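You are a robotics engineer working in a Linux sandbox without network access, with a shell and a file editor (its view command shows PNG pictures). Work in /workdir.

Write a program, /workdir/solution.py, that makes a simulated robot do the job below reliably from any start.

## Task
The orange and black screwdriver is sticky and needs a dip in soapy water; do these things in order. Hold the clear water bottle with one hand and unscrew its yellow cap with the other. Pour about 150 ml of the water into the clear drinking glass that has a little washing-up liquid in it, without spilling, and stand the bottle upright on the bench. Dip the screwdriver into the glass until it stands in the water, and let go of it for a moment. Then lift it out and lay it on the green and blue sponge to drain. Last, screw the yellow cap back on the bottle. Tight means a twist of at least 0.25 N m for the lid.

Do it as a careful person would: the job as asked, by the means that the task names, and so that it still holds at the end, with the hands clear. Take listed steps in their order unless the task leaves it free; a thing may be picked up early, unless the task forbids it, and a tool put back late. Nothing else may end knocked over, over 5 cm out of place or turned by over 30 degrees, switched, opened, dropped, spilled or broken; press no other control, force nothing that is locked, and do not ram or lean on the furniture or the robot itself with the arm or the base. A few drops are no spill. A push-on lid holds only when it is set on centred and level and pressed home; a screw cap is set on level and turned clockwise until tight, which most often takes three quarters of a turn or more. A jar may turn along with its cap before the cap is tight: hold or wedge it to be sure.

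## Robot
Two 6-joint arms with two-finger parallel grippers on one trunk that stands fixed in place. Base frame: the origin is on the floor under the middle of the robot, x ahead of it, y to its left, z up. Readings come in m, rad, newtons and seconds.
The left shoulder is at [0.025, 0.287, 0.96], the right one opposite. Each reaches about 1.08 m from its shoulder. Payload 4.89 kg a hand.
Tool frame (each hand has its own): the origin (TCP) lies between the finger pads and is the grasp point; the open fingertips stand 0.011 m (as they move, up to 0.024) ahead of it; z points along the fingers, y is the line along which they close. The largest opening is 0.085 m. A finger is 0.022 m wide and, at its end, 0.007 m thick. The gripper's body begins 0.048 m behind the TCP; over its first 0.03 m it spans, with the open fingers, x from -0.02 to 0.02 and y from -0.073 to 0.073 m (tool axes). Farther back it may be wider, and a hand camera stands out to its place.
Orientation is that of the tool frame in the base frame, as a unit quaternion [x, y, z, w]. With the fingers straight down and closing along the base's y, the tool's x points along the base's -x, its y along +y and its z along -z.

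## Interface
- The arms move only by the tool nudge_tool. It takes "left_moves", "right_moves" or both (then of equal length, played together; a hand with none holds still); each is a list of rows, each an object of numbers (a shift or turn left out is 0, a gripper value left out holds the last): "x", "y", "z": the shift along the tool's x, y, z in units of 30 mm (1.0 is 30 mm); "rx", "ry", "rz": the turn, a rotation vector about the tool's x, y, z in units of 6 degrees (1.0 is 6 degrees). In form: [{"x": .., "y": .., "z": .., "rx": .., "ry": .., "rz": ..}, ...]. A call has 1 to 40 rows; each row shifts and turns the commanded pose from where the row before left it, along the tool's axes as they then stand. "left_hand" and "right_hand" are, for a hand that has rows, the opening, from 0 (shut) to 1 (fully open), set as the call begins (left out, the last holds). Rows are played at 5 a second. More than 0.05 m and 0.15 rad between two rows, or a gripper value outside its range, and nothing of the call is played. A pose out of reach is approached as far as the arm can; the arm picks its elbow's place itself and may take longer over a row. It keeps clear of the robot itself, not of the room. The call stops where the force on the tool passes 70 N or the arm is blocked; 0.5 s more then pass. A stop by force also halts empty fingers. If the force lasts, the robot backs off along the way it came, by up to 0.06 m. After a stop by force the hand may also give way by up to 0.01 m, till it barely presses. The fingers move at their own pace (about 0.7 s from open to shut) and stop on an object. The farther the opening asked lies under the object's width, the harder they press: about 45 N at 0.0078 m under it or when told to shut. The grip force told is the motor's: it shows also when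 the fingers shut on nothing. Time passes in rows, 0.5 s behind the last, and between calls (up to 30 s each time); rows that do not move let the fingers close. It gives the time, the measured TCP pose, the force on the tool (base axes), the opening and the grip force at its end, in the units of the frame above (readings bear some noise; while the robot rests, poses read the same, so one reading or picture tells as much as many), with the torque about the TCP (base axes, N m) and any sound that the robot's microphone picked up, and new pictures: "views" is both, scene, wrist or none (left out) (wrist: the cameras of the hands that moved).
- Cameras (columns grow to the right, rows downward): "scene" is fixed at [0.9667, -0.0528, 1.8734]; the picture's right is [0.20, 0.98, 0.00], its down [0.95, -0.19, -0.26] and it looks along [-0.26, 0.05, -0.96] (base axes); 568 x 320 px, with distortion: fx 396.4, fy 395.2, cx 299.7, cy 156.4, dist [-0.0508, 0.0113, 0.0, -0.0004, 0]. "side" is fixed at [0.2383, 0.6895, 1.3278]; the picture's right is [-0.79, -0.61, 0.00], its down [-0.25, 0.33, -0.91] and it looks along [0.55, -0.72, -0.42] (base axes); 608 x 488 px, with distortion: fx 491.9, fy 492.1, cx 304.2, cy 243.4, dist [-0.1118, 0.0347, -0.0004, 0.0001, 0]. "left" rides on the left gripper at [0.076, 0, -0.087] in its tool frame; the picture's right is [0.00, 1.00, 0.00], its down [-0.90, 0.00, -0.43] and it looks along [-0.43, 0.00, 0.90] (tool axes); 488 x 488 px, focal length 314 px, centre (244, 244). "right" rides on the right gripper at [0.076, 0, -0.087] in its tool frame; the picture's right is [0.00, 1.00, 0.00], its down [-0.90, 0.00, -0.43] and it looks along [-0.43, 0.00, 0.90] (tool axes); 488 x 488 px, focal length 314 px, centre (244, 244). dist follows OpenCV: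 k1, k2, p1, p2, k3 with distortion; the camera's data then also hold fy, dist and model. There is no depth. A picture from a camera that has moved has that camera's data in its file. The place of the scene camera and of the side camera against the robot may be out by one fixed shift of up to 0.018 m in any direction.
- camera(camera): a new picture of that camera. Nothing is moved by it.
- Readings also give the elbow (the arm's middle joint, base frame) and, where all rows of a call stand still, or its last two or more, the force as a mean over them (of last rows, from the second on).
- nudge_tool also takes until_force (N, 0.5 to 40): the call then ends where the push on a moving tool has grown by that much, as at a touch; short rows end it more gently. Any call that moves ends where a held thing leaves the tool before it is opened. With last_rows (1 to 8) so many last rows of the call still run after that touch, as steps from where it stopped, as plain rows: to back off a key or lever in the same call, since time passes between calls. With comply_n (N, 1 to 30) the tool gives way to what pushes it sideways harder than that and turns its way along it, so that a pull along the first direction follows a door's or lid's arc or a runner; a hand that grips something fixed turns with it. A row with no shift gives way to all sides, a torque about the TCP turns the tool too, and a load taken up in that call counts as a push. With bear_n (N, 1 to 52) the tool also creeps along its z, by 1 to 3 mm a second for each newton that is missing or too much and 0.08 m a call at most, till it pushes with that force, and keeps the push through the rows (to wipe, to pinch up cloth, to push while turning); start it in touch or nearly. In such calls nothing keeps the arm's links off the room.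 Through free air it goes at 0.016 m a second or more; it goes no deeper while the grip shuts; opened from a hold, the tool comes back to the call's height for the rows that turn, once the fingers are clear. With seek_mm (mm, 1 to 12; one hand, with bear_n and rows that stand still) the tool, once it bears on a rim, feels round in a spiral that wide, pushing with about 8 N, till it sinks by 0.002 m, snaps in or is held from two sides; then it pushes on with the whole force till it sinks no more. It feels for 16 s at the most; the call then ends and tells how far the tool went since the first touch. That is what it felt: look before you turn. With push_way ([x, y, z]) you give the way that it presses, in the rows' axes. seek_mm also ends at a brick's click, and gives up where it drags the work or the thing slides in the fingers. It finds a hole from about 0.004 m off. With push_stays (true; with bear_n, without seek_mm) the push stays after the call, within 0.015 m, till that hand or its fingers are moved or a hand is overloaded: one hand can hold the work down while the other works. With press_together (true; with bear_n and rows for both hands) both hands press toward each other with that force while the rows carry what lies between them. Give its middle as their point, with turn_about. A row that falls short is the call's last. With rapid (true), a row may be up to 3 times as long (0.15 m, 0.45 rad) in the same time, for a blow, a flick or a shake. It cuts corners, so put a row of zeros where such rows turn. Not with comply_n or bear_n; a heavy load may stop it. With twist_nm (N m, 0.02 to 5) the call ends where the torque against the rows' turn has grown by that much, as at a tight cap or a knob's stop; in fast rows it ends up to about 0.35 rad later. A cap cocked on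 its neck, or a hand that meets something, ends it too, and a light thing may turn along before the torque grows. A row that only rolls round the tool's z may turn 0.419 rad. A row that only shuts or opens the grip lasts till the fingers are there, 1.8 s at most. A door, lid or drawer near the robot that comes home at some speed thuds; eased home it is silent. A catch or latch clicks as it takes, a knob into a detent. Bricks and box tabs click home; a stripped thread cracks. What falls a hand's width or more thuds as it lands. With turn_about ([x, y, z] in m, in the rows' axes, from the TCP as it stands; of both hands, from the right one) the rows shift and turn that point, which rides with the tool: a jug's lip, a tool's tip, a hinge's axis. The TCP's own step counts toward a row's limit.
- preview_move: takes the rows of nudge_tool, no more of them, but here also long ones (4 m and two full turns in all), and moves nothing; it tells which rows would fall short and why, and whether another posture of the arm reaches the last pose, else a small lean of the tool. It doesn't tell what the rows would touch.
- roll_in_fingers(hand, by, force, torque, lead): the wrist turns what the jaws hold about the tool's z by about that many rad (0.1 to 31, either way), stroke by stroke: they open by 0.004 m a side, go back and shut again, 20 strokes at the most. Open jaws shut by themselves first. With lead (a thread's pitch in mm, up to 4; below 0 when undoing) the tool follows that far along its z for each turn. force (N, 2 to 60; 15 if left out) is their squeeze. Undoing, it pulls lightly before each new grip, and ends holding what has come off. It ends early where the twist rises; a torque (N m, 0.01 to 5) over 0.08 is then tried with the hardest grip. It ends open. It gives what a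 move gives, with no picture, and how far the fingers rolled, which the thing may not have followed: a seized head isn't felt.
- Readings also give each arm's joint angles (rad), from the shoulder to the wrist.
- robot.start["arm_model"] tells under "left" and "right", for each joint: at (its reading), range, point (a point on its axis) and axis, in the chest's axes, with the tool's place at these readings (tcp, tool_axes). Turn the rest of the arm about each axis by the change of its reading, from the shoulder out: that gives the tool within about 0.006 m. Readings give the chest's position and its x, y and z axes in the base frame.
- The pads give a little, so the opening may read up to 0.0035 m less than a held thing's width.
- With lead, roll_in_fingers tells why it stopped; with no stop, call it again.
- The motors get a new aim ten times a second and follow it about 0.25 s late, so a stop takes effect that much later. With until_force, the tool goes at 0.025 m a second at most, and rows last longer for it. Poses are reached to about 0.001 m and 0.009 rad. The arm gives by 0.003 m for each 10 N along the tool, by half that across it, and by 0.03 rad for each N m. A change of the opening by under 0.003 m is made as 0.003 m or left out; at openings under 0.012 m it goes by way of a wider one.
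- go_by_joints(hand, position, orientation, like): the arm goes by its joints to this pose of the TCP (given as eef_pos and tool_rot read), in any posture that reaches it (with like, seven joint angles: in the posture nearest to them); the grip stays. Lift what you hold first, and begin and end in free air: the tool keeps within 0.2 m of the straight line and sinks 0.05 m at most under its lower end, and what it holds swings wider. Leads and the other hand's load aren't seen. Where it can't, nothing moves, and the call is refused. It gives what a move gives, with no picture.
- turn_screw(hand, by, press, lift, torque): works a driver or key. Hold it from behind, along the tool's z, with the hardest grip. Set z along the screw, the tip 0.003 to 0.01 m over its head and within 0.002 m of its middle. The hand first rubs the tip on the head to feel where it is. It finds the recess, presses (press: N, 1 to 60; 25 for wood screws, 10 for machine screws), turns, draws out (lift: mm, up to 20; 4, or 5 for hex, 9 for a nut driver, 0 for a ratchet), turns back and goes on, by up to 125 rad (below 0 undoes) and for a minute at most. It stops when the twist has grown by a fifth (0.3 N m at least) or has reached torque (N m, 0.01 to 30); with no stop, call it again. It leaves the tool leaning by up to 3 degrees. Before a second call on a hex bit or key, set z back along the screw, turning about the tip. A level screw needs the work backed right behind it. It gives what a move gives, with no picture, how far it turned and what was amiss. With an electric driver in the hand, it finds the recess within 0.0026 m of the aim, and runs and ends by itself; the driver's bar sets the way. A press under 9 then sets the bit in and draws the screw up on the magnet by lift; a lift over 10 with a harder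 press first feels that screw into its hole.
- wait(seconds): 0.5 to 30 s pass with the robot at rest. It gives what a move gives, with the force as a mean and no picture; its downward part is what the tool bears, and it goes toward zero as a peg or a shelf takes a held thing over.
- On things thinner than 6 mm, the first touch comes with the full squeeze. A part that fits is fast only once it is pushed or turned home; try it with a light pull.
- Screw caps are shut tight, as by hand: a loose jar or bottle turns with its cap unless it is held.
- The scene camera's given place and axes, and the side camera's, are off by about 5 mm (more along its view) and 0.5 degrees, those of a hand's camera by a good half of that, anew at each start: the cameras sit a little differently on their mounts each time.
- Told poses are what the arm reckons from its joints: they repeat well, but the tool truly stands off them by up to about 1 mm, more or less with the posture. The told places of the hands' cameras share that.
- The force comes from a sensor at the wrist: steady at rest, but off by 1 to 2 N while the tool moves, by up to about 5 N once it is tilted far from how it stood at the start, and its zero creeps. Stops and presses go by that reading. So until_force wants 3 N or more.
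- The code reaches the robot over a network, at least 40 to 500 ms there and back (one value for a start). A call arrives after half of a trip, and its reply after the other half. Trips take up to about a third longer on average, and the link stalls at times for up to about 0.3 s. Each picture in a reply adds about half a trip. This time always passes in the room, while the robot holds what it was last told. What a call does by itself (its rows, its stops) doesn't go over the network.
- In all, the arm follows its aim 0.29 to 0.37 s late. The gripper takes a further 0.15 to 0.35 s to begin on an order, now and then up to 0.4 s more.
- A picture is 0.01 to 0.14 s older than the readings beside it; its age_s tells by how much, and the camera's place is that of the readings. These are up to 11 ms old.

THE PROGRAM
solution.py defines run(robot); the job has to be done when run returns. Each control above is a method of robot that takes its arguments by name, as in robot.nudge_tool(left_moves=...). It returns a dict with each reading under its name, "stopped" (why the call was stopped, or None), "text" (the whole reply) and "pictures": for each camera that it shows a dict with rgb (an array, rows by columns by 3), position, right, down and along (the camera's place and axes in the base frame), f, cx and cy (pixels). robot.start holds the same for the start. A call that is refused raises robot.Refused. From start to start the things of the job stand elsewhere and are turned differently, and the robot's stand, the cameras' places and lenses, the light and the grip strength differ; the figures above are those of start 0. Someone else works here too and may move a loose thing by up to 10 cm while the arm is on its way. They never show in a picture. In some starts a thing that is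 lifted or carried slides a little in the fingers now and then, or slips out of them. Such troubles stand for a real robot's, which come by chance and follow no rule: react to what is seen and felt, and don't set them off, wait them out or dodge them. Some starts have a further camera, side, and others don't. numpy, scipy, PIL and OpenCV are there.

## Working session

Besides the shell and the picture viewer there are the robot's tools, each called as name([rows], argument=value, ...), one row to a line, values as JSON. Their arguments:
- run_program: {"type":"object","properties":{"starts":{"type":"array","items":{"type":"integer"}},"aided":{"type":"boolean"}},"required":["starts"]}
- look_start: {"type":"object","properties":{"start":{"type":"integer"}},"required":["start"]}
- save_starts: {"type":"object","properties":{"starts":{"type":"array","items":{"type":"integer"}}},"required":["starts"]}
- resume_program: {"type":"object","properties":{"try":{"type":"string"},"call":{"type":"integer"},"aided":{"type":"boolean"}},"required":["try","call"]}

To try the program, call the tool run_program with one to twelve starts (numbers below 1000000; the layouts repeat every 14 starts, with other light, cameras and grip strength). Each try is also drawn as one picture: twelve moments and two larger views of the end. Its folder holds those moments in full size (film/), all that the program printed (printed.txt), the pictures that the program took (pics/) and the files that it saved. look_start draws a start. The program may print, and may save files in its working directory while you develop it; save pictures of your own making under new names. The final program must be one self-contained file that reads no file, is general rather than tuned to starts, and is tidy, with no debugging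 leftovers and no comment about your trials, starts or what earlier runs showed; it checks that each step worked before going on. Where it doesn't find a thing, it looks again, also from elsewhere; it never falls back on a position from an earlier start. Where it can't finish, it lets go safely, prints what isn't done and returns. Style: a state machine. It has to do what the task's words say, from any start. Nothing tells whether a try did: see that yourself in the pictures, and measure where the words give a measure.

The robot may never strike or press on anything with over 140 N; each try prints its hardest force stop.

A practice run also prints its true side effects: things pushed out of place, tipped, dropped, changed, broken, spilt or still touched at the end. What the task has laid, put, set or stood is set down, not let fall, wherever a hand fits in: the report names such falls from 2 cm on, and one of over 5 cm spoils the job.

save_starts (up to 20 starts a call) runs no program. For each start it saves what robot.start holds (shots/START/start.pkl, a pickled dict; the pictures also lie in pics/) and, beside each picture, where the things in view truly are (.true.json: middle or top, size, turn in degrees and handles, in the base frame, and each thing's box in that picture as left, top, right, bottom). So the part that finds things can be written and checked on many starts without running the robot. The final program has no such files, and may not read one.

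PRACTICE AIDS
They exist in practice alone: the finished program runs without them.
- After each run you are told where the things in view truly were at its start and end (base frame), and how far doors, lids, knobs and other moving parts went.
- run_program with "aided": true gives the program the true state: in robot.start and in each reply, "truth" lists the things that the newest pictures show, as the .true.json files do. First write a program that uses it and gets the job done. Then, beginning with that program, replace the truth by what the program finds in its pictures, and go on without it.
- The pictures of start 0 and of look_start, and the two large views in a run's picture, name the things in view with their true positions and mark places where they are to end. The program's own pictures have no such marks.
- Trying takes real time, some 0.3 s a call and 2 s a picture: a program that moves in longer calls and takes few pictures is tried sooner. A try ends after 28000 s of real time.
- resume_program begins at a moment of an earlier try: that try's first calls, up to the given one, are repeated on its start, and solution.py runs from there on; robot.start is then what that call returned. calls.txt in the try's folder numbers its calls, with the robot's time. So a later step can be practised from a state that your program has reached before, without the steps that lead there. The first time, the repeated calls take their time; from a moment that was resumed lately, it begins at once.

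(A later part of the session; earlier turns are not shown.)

```bash
cd /workdir && cat src/1_core.py
```

```text
"""Pour water into a glass of soap, dip a screwdriver in it, drain it on a sponge, recap the bottle.

The file has five parts: geometry, the robot, sight, a model of the bench with a planner on it,
and the state machine that does the job. Lengths are in m, angles in rad, volumes in ml.
"""
import copy
import itertools
import math
from collections import Counter, namedtuple
from contextlib import contextmanager, suppress
from enum import Enum

import cv2
import numpy as np
from scipy import ndimage
from scipy.spatial.transform import Rotation, Slerp

BENCH = 0.75
UP = np.array([0.0, 0.0, 1.0])
AHEAD = np.array([1.0, 0.0, 0.0])
DEG = math.pi / 180
NO_BALLS = np.array([[0.0, 0.0, -9.0, 0.0]])

# The things are round: each is a table of (distance along its axis, radius there).
BOTTLE = np.array([[0, .026], [.008, .032], [.136, .032], [.19, .013], [.193, .017], [.2, .017],
                   [.203, .014], [.213, .0135]])
RING = np.array([[.197, .0156], [.2015, .0156]])
LABEL = np.array([[.061, .031], [.109, .031]])
CAP = np.array([[0, .0158], [.0115, .0157], [.013, .0143]])
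HANDLE = np.array([[0, .007], [.003, .0125], [.008, .0157], [.018, .0162], [.05, .0153], [.07, .0139],
                   [.081, .0125], [.095, .0127], [.101, .011], [.104, .007]])
DRIVER = np.vstack([HANDLE, [[.106, .003], [.204, .003]]])
GLASS_INSIDE = np.array([[.011, .029], [.11, .0335]])
MOUTH, LIP_RADIUS, CAP_SEAT, CAP_HEIGHT = 0.213, 0.012, 0.203, 0.013
DRIVER_LENGTH, HANDLE_RADIUS, DRIVER_BALANCE, LYING_SLOPE = 0.204, 0.016, 0.058, 0.045
HANDLE_BANDS = (0.019, 0.0805)  # the handle is black between these, orange outside
GLASS_RIM, GLASS_RADIUS, GLASS_FLOOR, SOAP_LEVEL = 0.11, 0.035, 0.011, 0.018
SPONGE_SIZE = (0.092, 0.0625, 0.032)
GLASS = np.array([[0, GLASS_RADIUS - 0.003], [GLASS_RIM, GLASS_RADIUS + 0.001]])
PROFILES = {"bottle": BOTTLE, "cap": CAP, "driver": DRIVER, "glass": GLASS}

WANTED, TIGHTENING_TORQUE = 150.0, 0.45
FIRST_TILT, LAST_TILT = 45 * DEG, 106 * DEG


class Setback(Exception):
    """A step did not work; the state machine decides what to do next."""


# ---------------------------------------------------------------- geometry

def dot(a, b):
    return np.sum(a * b, axis=-1, keepdims=True)


def length(v):
    return np.linalg.norm(v, axis=-1)


def unit(v):
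    return v / np.maximum(length(v), 1e-9)[..., None]


def heading(angle):
    angle = np.asarray(angle, float)
    return np.stack([np.cos(angle), np.sin(angle), np.zeros_like(angle)], axis=-1)


def bearing(v):
    return np.arctan2(v[..., 1], v[..., 0])


def level(v):
    return v * [1.0, 1.0, 0.0]


def on_bench(xy, height=0.0):
    xy = np.asarray(xy, float)[..., :2]
    return np.concatenate([xy, np.full_like(xy[..., :1], BENCH + height)], axis=-1)


def around(count):
    return np.arange(count) * 2 * math.pi / count


def ramp(value, low, high):
    return np.clip((value - low) / (high - low), 0.0, 1.0)


def pose(position, z, x):
    """4x4 poses with their z along z and their x as near to x as can be."""
    position, z, x = np.broadcast_arrays(position, z, x)
    z = unit(z)
    x = unit(x - dot(x, z) * z)
    poses = np.zeros(z.shape[:-1] + (4, 4))
    poses[..., :3, :] = np.stack([x, np.cross(z, x), z, position], axis=-1)
    poses[..., 3, 3] = 1.0
    return poses


def place_of(poses):
    return poses[..., :3, 3]


def moved(poses, shift):
    return pose(place_of(poses) + shift, poses[..., :3, 2], poses[..., :3, 0])


def raised(poses, height):
    return moved(poses, height * UP)


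def backed(poses, distance):
    return moved(poses, -distance * poses[..., :3, 2])


def apply(poses, points):
    return points @ np.swapaxes(poses[..., :3, :3], -1, -2) + poses[..., None, :3, 3]


def course(*poses):
    """Key poses, for one candidate or for many, stacked into paths."""
    return np.stack(np.broadcast_arrays(*poses), axis=-3)


def strides(poses):
    """The shifts and the turns between successive poses."""
    turns = Rotation.from_matrix(poses[:, :3, :3])
    return length(np.diff(place_of(poses), axis=0)), (turns[:-1].inv() * turns[1:]).magnitude()


def resample(poses, step, turn, ease=1):
    """The path in strides no longer than step and turn, speeding up and down over ease strides."""
    shifts, turns = strides(poses)
    marks = np.concatenate([[0], np.cumsum(np.maximum(shifts / step, turns / turn) + 1e-6)])
    for count in itertools.count(1):
        index = np.arange(count)
        weights = np.minimum(1.0, np.minimum(index + 1, count - index) / ease)
        if weights.sum() >= marks[-1]:
            break
    at = np.minimum(np.concatenate([[0], np.cumsum(weights)]) * marks[-1] / weights.sum(), marks[-1])
    axes = Slerp(marks, Rotation.from_matrix(poses[:, :3, :3]))(at).as_matrix()
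    places = np.stack([np.interp(at, marks, column) for column in place_of(poses).T], axis=-1)
    return pose(places, axes[:, :, 2], axes[:, :, 0])


def axis_pose(origin, axis):
    """A pose for a round thing: its z is the thing's axis."""
    return pose(origin, axis, np.where(np.abs(axis[..., 2:]) < 0.9, UP, AHEAD))


def balls_along(profile, spacing=0.018):
    """Spheres (x, y, z, radius) on the z axis that stand in for a round thing."""
    inset = 0.6 * profile[0, 1]
    span = profile[-1, 0] - inset
    along = inset + np.linspace(0, span, max(1, round(span / spacing)))
    return np.column_stack([0 * along, 0 * along, along, np.interp(along, *profile.T) + 0.002])


def carried(poses, balls):
    places = apply(poses, balls[..., :3])
    return np.concatenate([places, np.broadcast_to(balls[..., 3:], places.shape[:-1] + (1,))], axis=-1)


def gaps_between(balls, others):
    """The gap from each of the spheres to the nearest of the others."""
    a, b = balls[..., :3], others[:, :3]
    squares = dot(a, a) - 2 * a @ b.T + dot(b, b).T
    return (np.sqrt(np.maximum(squares, 0)) - others[:, 3]).min(axis=-1) - balls[..., 3]


# ---------------------------------------------------------------- the robot

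UPPER_ARM, FOREARM, WRIST_SIDE, WRIST_LINK, HAND_LENGTH = 0.425, 0.392, 0.134, 0.1, 0.242
FULL_OPENING, FINGERTIP, FINGER_WIDTH = 0.085, 0.023, 0.022
CAMERA_PLACE, CAMERA_TILT = np.array([0.076, 0.0, -0.0875]), math.asin(0.43)
FIRST_PAD = 27  # among an arm's spheres, the finger pads and the held thing come from here on

Load = namedtuple("Load", "name pose width")  # a held thing, its pose in the tool frame


def hand_balls(opening):
    """Spheres that cover the gripper and its camera, in the tool frame; the pads come last."""
    shut, half = 1 - opening / FULL_OPENING, opening / 2
    knuckle = np.array([0, 0.055 - 0.005 * shut, -0.085 + 0.022 * shut, 0.018])
    finger = np.array([0, half + 0.015, -0.045 + 0.018 * shut, 0.016])
    pads = [[0, half + 0.002, z + 0.012 * shut, 0.01] for z in (-0.014, 0.002)]
    body = [[0, 0, -0.135, .042], [0, 0, -0.095, .04], [0.085, 0, -0.1, .027], [0.055, 0, -0.115, .015],
            [-0.043, 0, -0.1, .024]]
    sides = np.array([knuckle, (knuckle + finger) / 2, finger, *pads])
    return np.vstack([body, np.stack([sides, sides * [1, -1, 1, 1]], axis=1).reshape(-1, 4)])


class Arm:
    """Kinematics, shape and latest readings of one arm.

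    Each tool pose has two wrist postures: the plain one suits work from above, the flipped one
    keeps the wrist high when the hand is level.
    """

    def __init__(self, name, start):
        model = start["arm_model"][name]
        self.name = name
        self.side = 1.0 if name == "left" else -1.0
        self.base = np.add(start["chest position"], model["point"][0])
        self.limits = np.delete(np.array(model["range"]), 2, axis=0)
        self.load = None
        self.read(start)

    def read(self, reply):
        axes = Rotation.from_quat(reply[self.name + "_tool_rot"]).as_matrix()
        self.pose = pose(np.array(reply[self.name + "_eef_pos"]), axes[:, 2], axes[:, 0])
        self.joints = np.delete(reply[self.name + "_joint angles"], 2)
        self.flipped = bool(self.joints[4] < 0)
        self.opening = reply[self.name + "_grip_width"]
        self.force = np.array(reply[self.name + "_wrist_force"])

    def holds(self, name):
        return self.load is not None and self.load.name == name

    def held_pose(self):
        return self.pose @ self.load.pose

    def note_grip(self, placed):
        """Record how the held thing sits in the fingers, given its pose in the base frame."""
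        local = np.linalg.inv(self.pose) @ placed
        self.load = self.load._replace(pose=axis_pose(place_of(local), local[:3, 2]))

    def home(self, flipped):
        """A pose well above the bench on the arm's own side."""
        place = np.array([0.62 if flipped else 0.52, 0.44 * self.side, 1.17])
        return pose(place, AHEAD - 0.5 * UP, UP) if flipped else pose(place, -UP, -AHEAD)

    def _plane(self, swing):
        return heading(-self.side * swing), heading(-self.side * (swing + math.pi / 2))

    def solve(self, poses, flipped):
        """Joint angles for the poses, NaN where they are out of reach."""
        x, y, z = (poses[..., :3, i] for i in range(3))
        wrist = place_of(poses) - HAND_LENGTH * z - self.base
        sign = -1.0 if flipped else 1.0
        with np.errstate(invalid="ignore"):
            swing = -self.side * bearing(wrist) - np.arcsin(WRIST_SIDE / length(level(wrist)))
            out, inward = self._plane(swing)
            pitch = np.arctan2(-sign * dot(z, out)[..., 0], -sign * z[..., 2])
            link = np.cos(pitch)[..., None] * out - np.sin(pitch)[..., None] * UP
            end = wrist - WRIST_LINK * link
            far, high = dot(end, out)[..., 0], end[..., 2]
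            elbow = np.arccos((far ** 2 + high ** 2 - UPPER_ARM ** 2 - FOREARM ** 2) / (2 * UPPER_ARM * FOREARM))
            shoulder = np.arctan2(far, high) - np.arctan2(FOREARM * np.sin(elbow), UPPER_ARM + FOREARM * np.cos(elbow))
            middle = self.limits[3].mean()
            bend = (shoulder + elbow - pitch - middle + math.pi) % (2 * math.pi) + middle - math.pi
            yaw = sign * np.arccos(np.clip(dot(z, inward)[..., 0], -1, 1))
            roll = np.arctan2(-self.side * dot(y, link), -dot(x, link))[..., 0]
        return np.stack([swing, shoulder, elbow, bend, yaw, roll], axis=-1)

    def frames(self, joints):
        """The tool's poses, and spheres that cover the links and the wrist."""
        _, shoulder, elbow, bend, yaw, roll = (joints[..., i, None] for i in range(6))
        out, inward = self._plane(joints[..., 0])
        pitch = shoulder + elbow - bend
        knee = self.base + UPPER_ARM * (np.sin(shoulder) * out + np.cos(shoulder) * UP)
        end = knee + FOREARM * (np.sin(shoulder + elbow) * out + np.cos(shoulder + elbow) * UP)
        link = np.cos(pitch) * out - np.sin(pitch) * UP
        z = np.cos(yaw) * inward - np.sin(yaw) * (np.sin(pitch) * out + np.cos(pitch) * UP)
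        x = self.side * np.sin(roll) * np.cross(z, link) - np.cos(roll) * link
        corner = end + WRIST_SIDE * inward
        wrist = corner + WRIST_LINK * link
        places = ([self.base + part * (knee - self.base) + WRIST_SIDE * inward for part in (0.4, 0.7, 1.0)]
                  + [knee + part * (end - knee) for part in (0, 0.2, 0.37, 0.54, 0.7, 0.85, 1.0)]
                  + [end + 0.065 * inward, corner - 0.015 * link, corner + 0.045 * link,
                     wrist - 0.015 * z, wrist + 0.03 * z, wrist + 0.07 * z])
        radii = np.array([.06, .06, .075, .068, .05, .047, .047, .047, .047, .058, .045, .05, .045, .05, .045, .043])
        places = np.stack(places, axis=-2)
        balls = np.concatenate([places, np.broadcast_to(radii[:, None], places.shape[:-1] + (1,))], axis=-1)
        return pose(wrist + HAND_LENGTH * z, z, x), balls

    def balls(self, joints, opening, load):
        """Spheres for links, wrist, hand and held thing, in this order."""
        tool, links = self.frames(joints)
        parts = [links, carried(tool, hand_balls(opening))]
        if load is not None:
            parts.append(carried(tool @ load.pose, balls_along(PROFILES[load.name])))
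        return np.concatenate(parts, axis=-2)

    def balls_now(self):
        return self.balls(self.joints, self.opening, self.load)

    def freedom(self, joints):
        """How far the joints are from their ends and from singular postures, scaled like a gap."""
        to_ends = np.minimum(joints - self.limits[:, 0], self.limits[:, 1] - joints).min(axis=-1)
        return np.minimum.reduce([0.15 * (to_ends - 0.03), 0.1 * (joints[..., 2] - 0.2),
                                  0.1 * (np.abs(np.sin(joints[..., 4])) - 0.15)])


class Dropped(Setback):
    """A held thing has left the fingers."""

    def __init__(self, name):
        super().__init__(f"the {name} slipped out of the fingers")
        self.name = name


class Rig:
    """The robot's controls, in terms of poses."""

    def __init__(self, robot):
        self.robot = robot
        self.left, self.right = self.arms = Arm("left", robot.start), Arm("right", robot.start)

    def other(self, arm):
        return self.left if arm is self.right else self.right

    def call(self, control, **arguments):
        try:
            reply = getattr(self.robot, control)(**arguments)
        except self.robot.Refused as refusal:
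            raise Setback(f"{control} was refused: {refusal}") from refusal
        for arm in self.arms:
            arm.read(reply)
        for arm in self.arms:
            if arm.load is not None and arm.opening < 0.6 * arm.load.width:
                name, arm.load = arm.load.name, None
                raise Dropped(name)
        return reply

    def follow(self, arm, poses, step=0.035, turn=0.12, touch=None):
        """Move through the poses. With touch (N), stop at that push and tell whether it came."""
        path = np.concatenate([arm.pose[None], np.reshape(poses, (-1, 4, 4))])
        path = resample(path, step, turn, ease=1 if touch else 3)[1:]
        options = {"until_force": touch} if touch else {}
        while len(path):
            batch, path = path[:38], path[38:]
            stops = resample(np.stack([arm.pose, batch[0]]), 0.045, 0.14)[:-1]
            steps = np.concatenate([stops, batch])
            steps = np.linalg.inv(steps[:-1]) @ steps[1:]
            numbers = np.hstack([place_of(steps) / 0.03, Rotation.from_matrix(steps[:, :3, :3]).as_rotvec() / (6 * DEG)])
            rows = [dict(zip(("x", "y", "z", "rx", "ry", "rz"), row)) for row in numbers.round(5).tolist()]
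            reply = self.call("nudge_tool", **{arm.name + "_moves": rows}, **options)
            if reply["stopped"] and touch:
                return True
            shift, twist = strides(np.stack([arm.pose, batch[-1]]))
            if reply["stopped"] or shift[0] > 0.012 or twist[0] > 0.06:
                raise Setback(f"the {arm.name} hand fell short ({reply['stopped'] or 'out of reach'})")
        return False

    def fingers(self, arm, opening):
        self.call("nudge_tool", **{arm.name + "_moves": [{"x": 0}], arm.name + "_hand": min(1.0, opening / FULL_OPENING)})

    def release(self, arm, opening):
        arm.load = None
        self.fingers(arm, opening)
        if arm.opening < opening - 0.008:
            self.wait(1.0)

    def wait(self, seconds):
        self.call("wait", seconds=seconds)

    def change_posture(self, arm, flipped):
        goal = arm.home(flipped)
        self.call("go_by_joints", hand=arm.name, position=place_of(goal).tolist(),
                  orientation=Rotation.from_matrix(goal[:3, :3]).as_quat().tolist(),
                  like=np.insert(arm.solve(goal, flipped), 2, 0.0).tolist())
        if arm.flipped != flipped:
            raise Setback(f"the {arm.name} wrist did not change its posture")

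    def picture(self, camera):
        return self.robot.camera(camera=camera)["pictures"][camera]
```

```bash
cd /workdir && cat src/2_sight.py
```

```text
# ---------------------------------------------------------------- sight

GRID_STEP, FAR = 0.004, 9.0
GRID = on_bench(np.stack(np.meshgrid(np.arange(0.4, 1.15, GRID_STEP), np.arange(-0.85, 0.85, GRID_STEP),
                                     indexing="ij"), axis=-1))


class View:
    """One picture as layers that tell how far each pixel has a colour, from 0 to 1.

    Colours count relative to the bench's, which takes out the light and the camera's cast.
    """

    def __init__(self, picture, placed, tint, screens):
        self.camera, self.place, self.axes = picture, place_of(placed), placed[:3, :3].T
        self.size = np.array(picture["rgb"].shape[1::-1])
        self.screen = self.depths_of(screens)
        logs = np.log(cv2.GaussianBlur(picture["rgb"].astype(np.float32), (0, 0), 0.7) + 6)
        red, blue, light = logs[..., 0] - logs[..., 1], logs[..., 2] - logs[..., 1], logs[..., 1]
        self.tint = tint or self._bench_tint(red, blue)
        red, blue = red - self.tint[0], blue - self.tint[1]
        wooden = (np.abs(red) < 0.05) & (np.abs(blue) < 0.08)
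        light = light - np.median(light[wooden] if wooden.any() else light)
        green = ramp(-red, 0.2, 0.5) * ramp(-blue, -0.15, 0.05)
        self.layers = {
            "red": red, "cool": blue, "shade": 2.0 * light,
            "bare": (wooden & (np.abs(light + 0.1) < 0.5)).astype(np.float32),
            "yellow": ramp(0.5 * light - blue, 0.15, 0.55) * ramp(red, 0.3, 0.2) * ramp(red, -0.35, -0.2),
            "orange": ramp(red, 0.08, 0.28) * ramp(red, 0.8, 0.6) * ramp(blue, -0.7, -0.45),
            "green": green, "dark": ramp(-light, 0.1, 1.0),
            "soap": ramp(blue - 0.5 * red, 0.04, 0.2) * ramp(red, -0.5, -0.3),
            "water": ramp(blue - 0.5 * red, 0.08, 0.3),
            "pale": ramp(np.maximum(blue, 0) - red, 0.08, 0.3),
            "black": np.maximum(ramp(-light, 0.1, 0.55) * ramp(blue - red, 0.0, 0.16), ramp(-light, 0.6, 1.0)) * (1 - green),
        }

    def depths_of(self, balls):
        """For each pixel, how far away the nearest of the spheres is that covers it."""
        depths = np.full(self.size[::-1], FAR, np.float32)
        local = (balls[:, :3] - self.place) @ self.axes.T
        for ball, radius in sorted(zip(local, balls[:, 3]), key=lambda pair: -pair[0][2]):
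            if ball[2] > 1.2 * radius and length(ball[:2]) < 2 * ball[2]:
                side = unit(np.cross(ball, [0.3, 1.0, 0.0]))
                circle = heading(around(16))[:, :2] @ [side, np.cross(unit(ball), side)]
                rim = self.project(self.place + (ball + radius * circle) @ self.axes)
                cv2.fillConvexPoly(depths, np.clip(rim, -3000, 3000).round().astype(np.int32), float(ball[2] - radius))
        return depths

    def screened(self, balls):
        """The same view, in which these spheres too hide what lies behind them."""
        view = copy.copy(self)
        view.screen = np.minimum(self.screen, self.depths_of(balls))
        return view

    def _bench_tint(self, red, blue):
        spots = GRID[(np.abs(GRID[..., 0] - 0.76) < 0.08) & (np.abs(GRID[..., 1]) < 0.55)]
        pixels = self.project(spots[self.sees(spots)])
        if len(pixels) < 50:
            return float(np.median(red)), float(np.median(blue))
        return tuple(float(np.median(self._pick(layer, pixels))) for layer in (red, blue))

    def depth(self, points):
        return (points - self.place) @ self.axes[2]

    def scale(self, point):
        """Pixels to the metre at that point."""
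        return self.camera["f"] / max(self.depth(point), 0.02)

    def project(self, points):
        local = (points - self.place) @ self.axes.T
        slope = np.clip(local[..., :2] / np.maximum(local[..., 2:], 1e-4), -30, 30)
        if "dist" in self.camera:
            k1, k2, _, _, k3 = self.camera["dist"]
            square = np.minimum(dot(slope, slope), 1.5)
            slope = slope * (1 + square * (k1 + square * (k2 + square * k3)))
        focal = [self.camera["f"], self.camera.get("fy", self.camera["f"])]
        return slope * focal + [self.camera["cx"] - 0.5, self.camera["cy"] - 0.5]

    @staticmethod
    def _pick(image, pixels, order=1):
        return ndimage.map_coordinates(image, [pixels[..., 1], pixels[..., 0]], order=order, mode="nearest")

    def sample(self, layer, pixels):
        return self._pick(self.layers[layer], pixels)

    def sees(self, points):
        """Which points lie in the picture and are not behind the robot."""
        pixels, depth = self.project(points), self.depth(points)
        inside = np.all((pixels > 2) & (pixels < self.size - 3), axis=-1) & (depth > 0.02)
        return inside & (depth < self._pick(self.screen, pixels, order=0))

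    def from_above(self, layer, height):
        """The layer as a map of the plane at that height over the bench."""
        points = GRID + height * UP
        return self.sample(layer, self.project(points)) * self.sees(points)

    def blobs(self, layer, height, radius, near, count=8):
        """Places at that height where a patch of the colour about that large stands out."""
        plan = self.from_above(layer, height)
        width = 0.65 * radius / GRID_STEP
        score = ndimage.gaussian_filter(plan, width) - ndimage.gaussian_filter(plan, 2 * width)
        peaks = (score == ndimage.maximum_filter(score, round(2 * width) + 1)) & (score > 0.04)
        if near is not None:
            peaks &= length(level(GRID - near)) < 0.14
        return GRID[peaks][np.argsort(-score[peaks])[:count]]


# A mark is a stretch of a thing's outline: points in the thing's frame, their outward normals in
# the picture, the layer that shows it, and the width of the line if it is no edge but a line.
Mark = namedtuple("Mark", "layer points normals width", defaults=[0.0])
Sighting = namedtuple("Sighting", "pose quality distance")
SURE, FAMILIAR = 0.68, 0.2


def hoops(profile, count=32):
    circle = heading(around(count))
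    return np.vstack([radius * circle + along * UP for along, radius in profile])


def normals_of(tangents):
    return unit(tangents[:, ::-1] * [1, -1])


def normals_along(view, placed, line):
    return normals_of(np.gradient(view.project(apply(placed, line)), axis=0))


def outline(view, placed, cloud, count=48):
    """Points evenly spread round the silhouette of a convex cloud, and their normals."""
    pixels = view.project(apply(placed, cloud))
    loop = cv2.convexHull(pixels.astype(np.float32), returnPoints=False)[:, 0]
    loop = np.append(loop, loop[0])
    walked = np.concatenate([[0], np.cumsum(length(np.diff(pixels[loop], axis=0)))])
    at = np.linspace(0, walked[-1], count, endpoint=False)
    spread = np.stack([np.interp(at, walked, column) for column in np.hstack([cloud, pixels])[loop].T], axis=-1)
    normals = normals_of(np.roll(spread[:, 3:], -1, axis=0) - np.roll(spread[:, 3:], 1, axis=0))
    return spread[:, :3], normals * np.sign(dot(normals, spread[:, 3:] - spread[:, 3:].mean(axis=0)))


def solid(layer, cloud):
    """The marks of a convex thing of one colour."""
    return lambda view, placed: [Mark(layer, *outline(view, placed, cloud))]


cap_marks = solid("yellow", hoops(CAP))
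capped_marks = solid("yellow", hoops(np.vstack([RING, CAP + [CAP_SEAT, 0]])))
sponge_marks = solid("green", np.array(
    [np.sign(spoke) * (np.array([SPONGE_SIZE[0], SPONGE_SIZE[1], 0]) / 2 - 0.008) * [1, 1, 0] + 0.008 * spoke + z * UP
     for spoke in heading(around(16) + 0.2) for z in (SPONGE_SIZE[2] - 0.007, SPONGE_SIZE[2])]))


def ring_marks(view, placed):
    """The open bottle shows, from close by, by its mouth and the near half of the yellow ring under it."""
    if view.scale(place_of(placed) + MOUTH * placed[:3, 2]) < 650:
        return []
    facing = bearing(apply(np.linalg.inv(placed), view.place[None])[0])
    points, normals = outline(view, placed, hoops(RING))
    near = points @ heading(facing) > -0.004
    arc = 0.015 * heading(facing + np.linspace(-1.3, 1.3, 16)) + RING[:, 0].mean() * UP
    mouth = outline(view, placed, hoops([[MOUTH - 0.0005, LIP_RADIUS + 0.0005]]), 16)
    return [Mark("yellow", points[near], normals[near]), Mark("yellow", arc, normals_along(view, placed, arc), 0.004),
            Mark("shade", *mouth, 0.0015)]


def bottle_marks(neck_marks):
    """The standing bottle shows by its neck and by its white and green label."""
    return lambda view, placed: neck_marks(view, placed) + [Mark("pale", *outline(view, placed, hoops(LABEL), 28))]


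def held_bottle_marks(view, placed):
    """The holding hand's camera sees the dark line round the top of the label."""
    facing = bearing(apply(np.linalg.inv(placed), view.place[None])[0])
    arcs = [LABEL[1, 1] * heading(facing + angles) + (LABEL[1, 0] - 0.0007) * UP
            for angles in (np.linspace(-1.2, 1.2, 32), np.linspace(-0.9, 0.9, 12) + math.pi)]
    return [Mark("shade", arc, normals_along(view, placed, arc), 0.0012) for arc in arcs]


def liquid_column(surface):
    heights = np.array([GLASS_FLOOR, surface])
    return np.column_stack([heights, np.interp(heights, *GLASS_INSIDE.T)])


def liquid_layer(surface):
    return "soap" if surface < SOAP_LEVEL + 0.01 else "water"


def glass_marks(surface):
    """The glass shows by the blue liquid that reaches up to surface, and by its thin dark rim."""
    def marks(view, placed):
        rim = outline(view, placed, hoops([[GLASS_RIM - 0.001, GLASS_RADIUS]]), 32)
        liquid = outline(view, placed, hoops(liquid_column(surface)))
        return [Mark(liquid_layer(surface), *liquid), Mark("shade", *rim, 0.002)]
    return marks


def driver_marks(view, placed):
    points, normals = outline(view, placed, hoops(HANDLE, 24), 72)
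    from_black = np.abs(points[:, 2] - np.mean(HANDLE_BANDS)) - np.ptp(HANDLE_BANDS) / 2
    marks = [Mark(layer, points[part], normals[part])
             for layer, part in (("orange", from_black > 0.002), ("black", from_black < -0.004))]
    forward = unit(np.diff(view.project(apply(placed, np.array([0 * UP, 0.1 * UP]))), axis=0))
    facing = bearing(apply(np.linalg.inv(placed), view.place[None])[0])
    for along, sign in zip(HANDLE_BANDS, (1, -1)):
        arc = np.interp(along, *HANDLE.T) * heading(facing + np.linspace(-0.9, 0.9, 7)) + along * UP
        marks.append(Mark("orange", arc, np.repeat(sign * forward, len(arc), axis=0)))
    shaft = np.linspace(0.115, DRIVER_LENGTH - 0.004, 16)[:, None] * UP
    return marks + [Mark("shade", shaft, normals_along(view, placed, shaft), 0.006)]


def finger_marks(view, placed):
    """Edges of the open fingers' dark pads, as the hand's own camera sees them."""
    edges = np.array([[[.0125, .0425, -.024], [.0125, .0425, .004]], [[.007, .0425, .01], [-.006, .0425, .01]],
                      [[-.011, .0425, .005], [-.011, .0425, -.024]], [[.011, .0485, -.0276], [.011, .0445, -.0276]]])
    lines = [np.linspace(*edge, 8) for edge in np.vstack([edges[:, ::-1], edges * [1, -1, 1]])]
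    return [Mark("dark", line, normals_along(view, placed, line)) for line in lines]


def trace(view, placed, mark, reach):
    """Where across the mark, within reach, the picture shows it: offsets in pixels, and strengths."""
    points = apply(placed, mark.points)
    scale = view.scale(points.mean(axis=0))
    span = 2.0 + reach * scale
    offsets = np.linspace(-span, span, 2 * min(20, math.ceil(1.5 * span)) + 1)
    pixels = view.project(points)[:, None] + offsets[:, None] * mark.normals[:, None]

    def across(shift):
        return view.sample(mark.layer, pixels + shift * mark.normals[:, None])

    if mark.width:
        half = max(0.8, mark.width * scale / 2)
        core = np.stack([across(part * half) for part in (-0.5, 0.0, 0.5)])
        response = 1.5 * np.minimum(*(np.abs(core - across(side * (half + 2))).mean(axis=0) for side in (-1, 1)))
    else:
        half = max(2.0, 0.25 * span)
        response = (across(-half) + across(-half / 2) - across(half / 2) - across(half)) / 2
    best = np.argmax(response * (1 - 0.3 * np.abs(offsets) / span), axis=1)[:, None]
    strength = np.take_along_axis(response, best, axis=1)
    weights = np.maximum(response - 0.7 * strength, 0) * (np.abs(offsets - offsets[best]) <= 2 * half) + 1e-9
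    return (weights * offsets).sum(axis=1) / weights.sum(axis=1), strength[:, 0]


def fit(views, marks_of, guess, moves, reaches=(0.014, 0.008, 0.004, 0.004), trust=0.02):
    """Shift and turn a thing from its guessed pose until its marks lie on the pictures' edges.

    Each row of moves is a way in which it is free: a shift and a turn about its origin, in the
    base's axes. The quality is the share of the marks in view that the pictures bear out.
    """
    def posed(amounts):
        shift, turn = np.split(amounts @ moves, 2)
        axes = Rotation.from_rotvec(turn).as_matrix() @ guess[:3, :3]
        return pose(place_of(guess) + shift, axes[:, 2], axes[:, 0])

    amounts = np.zeros(len(moves))
    for reach in reaches:
        placed, rows, total = posed(amounts), [], 0
        nudged = np.stack([posed(amounts + 1e-4 * way) for way in np.eye(len(moves))])
        for view in views:
            for mark in marks_of(view, placed):
                total += len(mark.points)
                seen = view.sees(apply(placed, mark.points))
                if not seen.any():
                    continue
                mark = mark._replace(points=mark.points[seen], normals=mark.normals[seen])
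                scale = view.scale(place_of(placed))
                offsets, strengths = trace(view, placed, mark, reach)
                flow = view.project(apply(nudged, mark.points)) - view.project(apply(placed, mark.points))
                slopes = dot(flow, mark.normals)[..., 0].T / 1e-4
                spread = np.full(len(offsets), 0.7 + reach * scale / 4)
                rows.append(np.column_stack([offsets, strengths, spread, slopes]))
        if sum(map(len, rows)) <= 0.3 * total / len(views):
            return Sighting(guess, 0.0, math.inf)
        rows = np.vstack(rows)
        (offsets, strengths, spread), slopes = rows[:, :3].T, rows[:, 3:]
        change = np.zeros(len(moves))
        for _ in range(6):
            weights = ramp(strengths, 0.2, 0.6) / (spread ** 2 + (offsets - slopes @ change) ** 2)
            stiffness = np.eye(len(moves)) / trust ** 2
            change = np.linalg.solve(slopes.T * weights @ slopes + stiffness,
                                     slopes.T * weights @ offsets - stiffness @ amounts)
        amounts = amounts + change
    agreed = ramp(strengths, 0.12, 0.35) * ramp(np.abs(offsets - slopes @ change) / spread, 2.2, 1.4)
    quality = agreed.sum() / max(len(agreed), 0.6 * total / len(views))
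    placed = posed(amounts)
    return Sighting(placed, quality, min(length(place_of(placed) - view.place) for view in views))


def shifts(*ways):
    return np.array([np.concatenate([way, np.zeros(3)]) for way in ways])


def turns(*ways):
    """Turns, sized so that a unit moves a point 0.1 m from the origin as far as a unit shift."""
    return np.array([np.concatenate([np.zeros(3), 10 * way]) for way in ways])


SLIDING = shifts(AHEAD, np.cross(UP, AHEAD))
SLIDING_AND_TURNING = np.vstack([SLIDING, turns(UP)])
LEANING = np.vstack([SLIDING, shifts(0.3 * UP), turns(AHEAD, np.cross(UP, AHEAD))])


def upright(place, yaw=0.0):
    return pose(on_bench(place), UP, heading(yaw))


def lying(place, yaw, along):
    """The screwdriver as it lies on something flat, with the point that far along it at the place."""
    axis = unit(heading(yaw) - LYING_SLOPE * UP)
    return pose(place - along * axis, axis, -UP)


def round_guesses(layer, height, radius):
    return lambda view, near: [upright(spot) for spot in view.blobs(layer, height, radius, near)]


def sponge_guesses(view, near):
    return [upright(spot, yaw) for spot in view.blobs("green", SPONGE_SIZE[2], 0.035, near, 3) for yaw in around(8)[:4]]


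def lying_driver_guesses(height):
    """Any two orange patches as far apart as the handle's ends, with black between them."""
    def guesses(view, near):
        found = []
        for rear, front in itertools.permutations(view.blobs("orange", height, 0.012, near, 14) + height * UP, 2):
            if abs(length(front - rear) - 0.085) < 0.016 and view.sample("black", view.project((rear + front)[None] / 2)) > 0.25:
                found.append(lying((rear + front) / 2, bearing(front - rear), 0.051))
        return found
    return guesses


def locate(views, guesses, marks_of, moves, last=None):
    """The pose that the pictures bear out best, or None.

    If the last known pose is given, look only near it, and take less proof that the thing is still there.
    """
    near = None if last is None else place_of(last)

    def sighted(view, guess):
        sighting = fit([view], marks_of, guess, moves)
        familiar = last is not None and length(place_of(sighting.pose) - near) < 0.025
        return sighting._replace(quality=sighting.quality + FAMILIAR * familiar)

    sightings = [[sighted(view, guess) for guess in guesses(view, near) + [last] if guess is not None] for view in views]

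    def backers(sighting):
        for view, others in zip(views, sightings):
            alike = [other for other in others if length(place_of(other.pose - sighting.pose)) < 0.05]
            if alike:
                yield view, max(alike, key=lambda other: other.quality)

    good = [sighting for each in sightings for sighting in each if sighting.quality > SURE]
    if not good:
        return None
    best = max(good, key=lambda sighting: sum(max(0.0, other.quality - 0.45) for _, other in backers(sighting)))
    witnesses = [(view, other) for view, other in backers(best) if other.quality > SURE - 0.1]
    best = max((other for _, other in witnesses), key=lambda other: (other.quality - 0.4) / other.distance)
    close = [view for view, other in witnesses if other.distance < 1.6 * best.distance]
    return fit(close, marks_of, best.pose, moves).pose if len(close) > 1 else best.pose


def water_level(before, after, glass, level_before):
    """How high the water stands: up to where the glass's far wall has changed its colour."""
    heights = np.arange(level_before, GLASS_RIM - 0.008, 0.0005)
    arc = heading(bearing(place_of(glass) - after.place) + np.linspace(-1.2, 1.2, 25))
    wall = place_of(glass) + np.interp(heights, *GLASS_INSIDE.T)[:, None, None] * arc + heights[:, None, None] * UP
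    red, cool = (after.sample(layer, after.project(wall)) - before.sample(layer, before.project(wall))
                 for layer in ("red", "cool"))
    changed = ramp(np.hypot(red, cool), 0.05, 0.22).mean(axis=1)
    return heights[np.argmax(np.cumsum(changed - 0.45))]


def front_edge(views):
    """The x at which the bench's wood gives way to the redder floor, on the robot's side."""
    steps = np.zeros(len(GRID) - 6)
    for view in views:
        seen = view.sees(GRID) & (np.abs(GRID[..., 1]) < 0.55)
        red, bare = view.from_above("red", 0.0), view.from_above("bare", 0.0)
        rise = np.clip(red[:-6] - red[6:], -0.05, 0.08) * bare[6:] * (seen[:-6] & seen[6:])
        steps += rise.sum(axis=1)
    return GRID[3 + np.argmax(ndimage.uniform_filter1d(steps, 5)), 0, 0]


def clutter_heights(views, things, top=0.11):
    """How high other things may stand at each place: no higher than where bare wood shows behind."""
    balls = np.vstack([carried(placed, balls_along(PROFILES[name], 0.008)) + [0, 0, 0, 0.004] if name in PROFILES
                       else [[*place_of(placed) + 0.016 * UP, 0.06]] for name, placed in things.items()])
    for view in views:
        view.layers["known"] = (view.depths_of(balls) < FAR).astype(np.float32)
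        view.layers["unknown"] = 1 - view.layers["known"]
    filled, heights = np.ones(GRID.shape[:2], bool), np.zeros(GRID.shape[:2])
    for height in np.arange(8) * top / 8:
        bare, known, unknown = (np.max([view.from_above(layer, height) for view in views], axis=0)
                                for layer in ("bare", "known", "unknown"))
        filled &= (bare < 0.9) & ((unknown > 0.5) | (known < 0.5))
        heights += top / 8 * ndimage.binary_opening(ndimage.binary_closing(filled), np.ones((3, 3)))
    return heights


class Eyes:
    """Takes the pictures, and keeps each camera's tint and its true pose on what carries it."""

    def __init__(self, rig):
        self.rig = rig
        self.tints, self.mounts = {}, {}

    def view(self, camera):
        picture = self.rig.picture(camera)
        carrier = next((arm.pose for arm in self.rig.arms if arm.name == camera), np.eye(4))
        told = pose(*(np.array(picture[name]) for name in ("position", "along", "right")))
        mount = self.mounts.setdefault(camera, np.linalg.inv(carrier) @ told)
        screens = np.vstack([arm.balls(arm.joints, arm.opening, None) for arm in self.rig.arms])
        view = View(dict(picture, name=camera), carrier @ mount, self.tints.get(camera), screens)
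        self.tints[camera] = view.tint
        return view

    def correct(self, camera, views, shift):
        """Note, also in the views that it took, that the camera sits off by this shift on its carrier."""
        for view in views:
            view.place = view.place + shift @ self.mounts[camera][:3, :3] @ view.axes
        self.mounts[camera] = moved(self.mounts[camera], shift)

    def calibrate(self, camera, views):
        """Find a hand camera's place from its open fingers, which alone stay dark in all its views."""
        views = [view for view in views if view.camera["name"] == camera]
        if views:
            picture = dict(views[0].camera, rgb=np.max([view.camera["rgb"] for view in views], axis=0))
            backlit = View(picture, self.mounts[camera], self.tints[camera], NO_BALLS)
            fingers = fit([backlit], finger_marks, np.eye(4), shifts(*np.eye(3)), (0.008, 0.004, 0.002, 0.001))
            if fingers.quality > 0.5:
                return self.correct(camera, views, -place_of(fingers.pose))
        raise Setback(f"the {camera} camera does not show its fingers")
```

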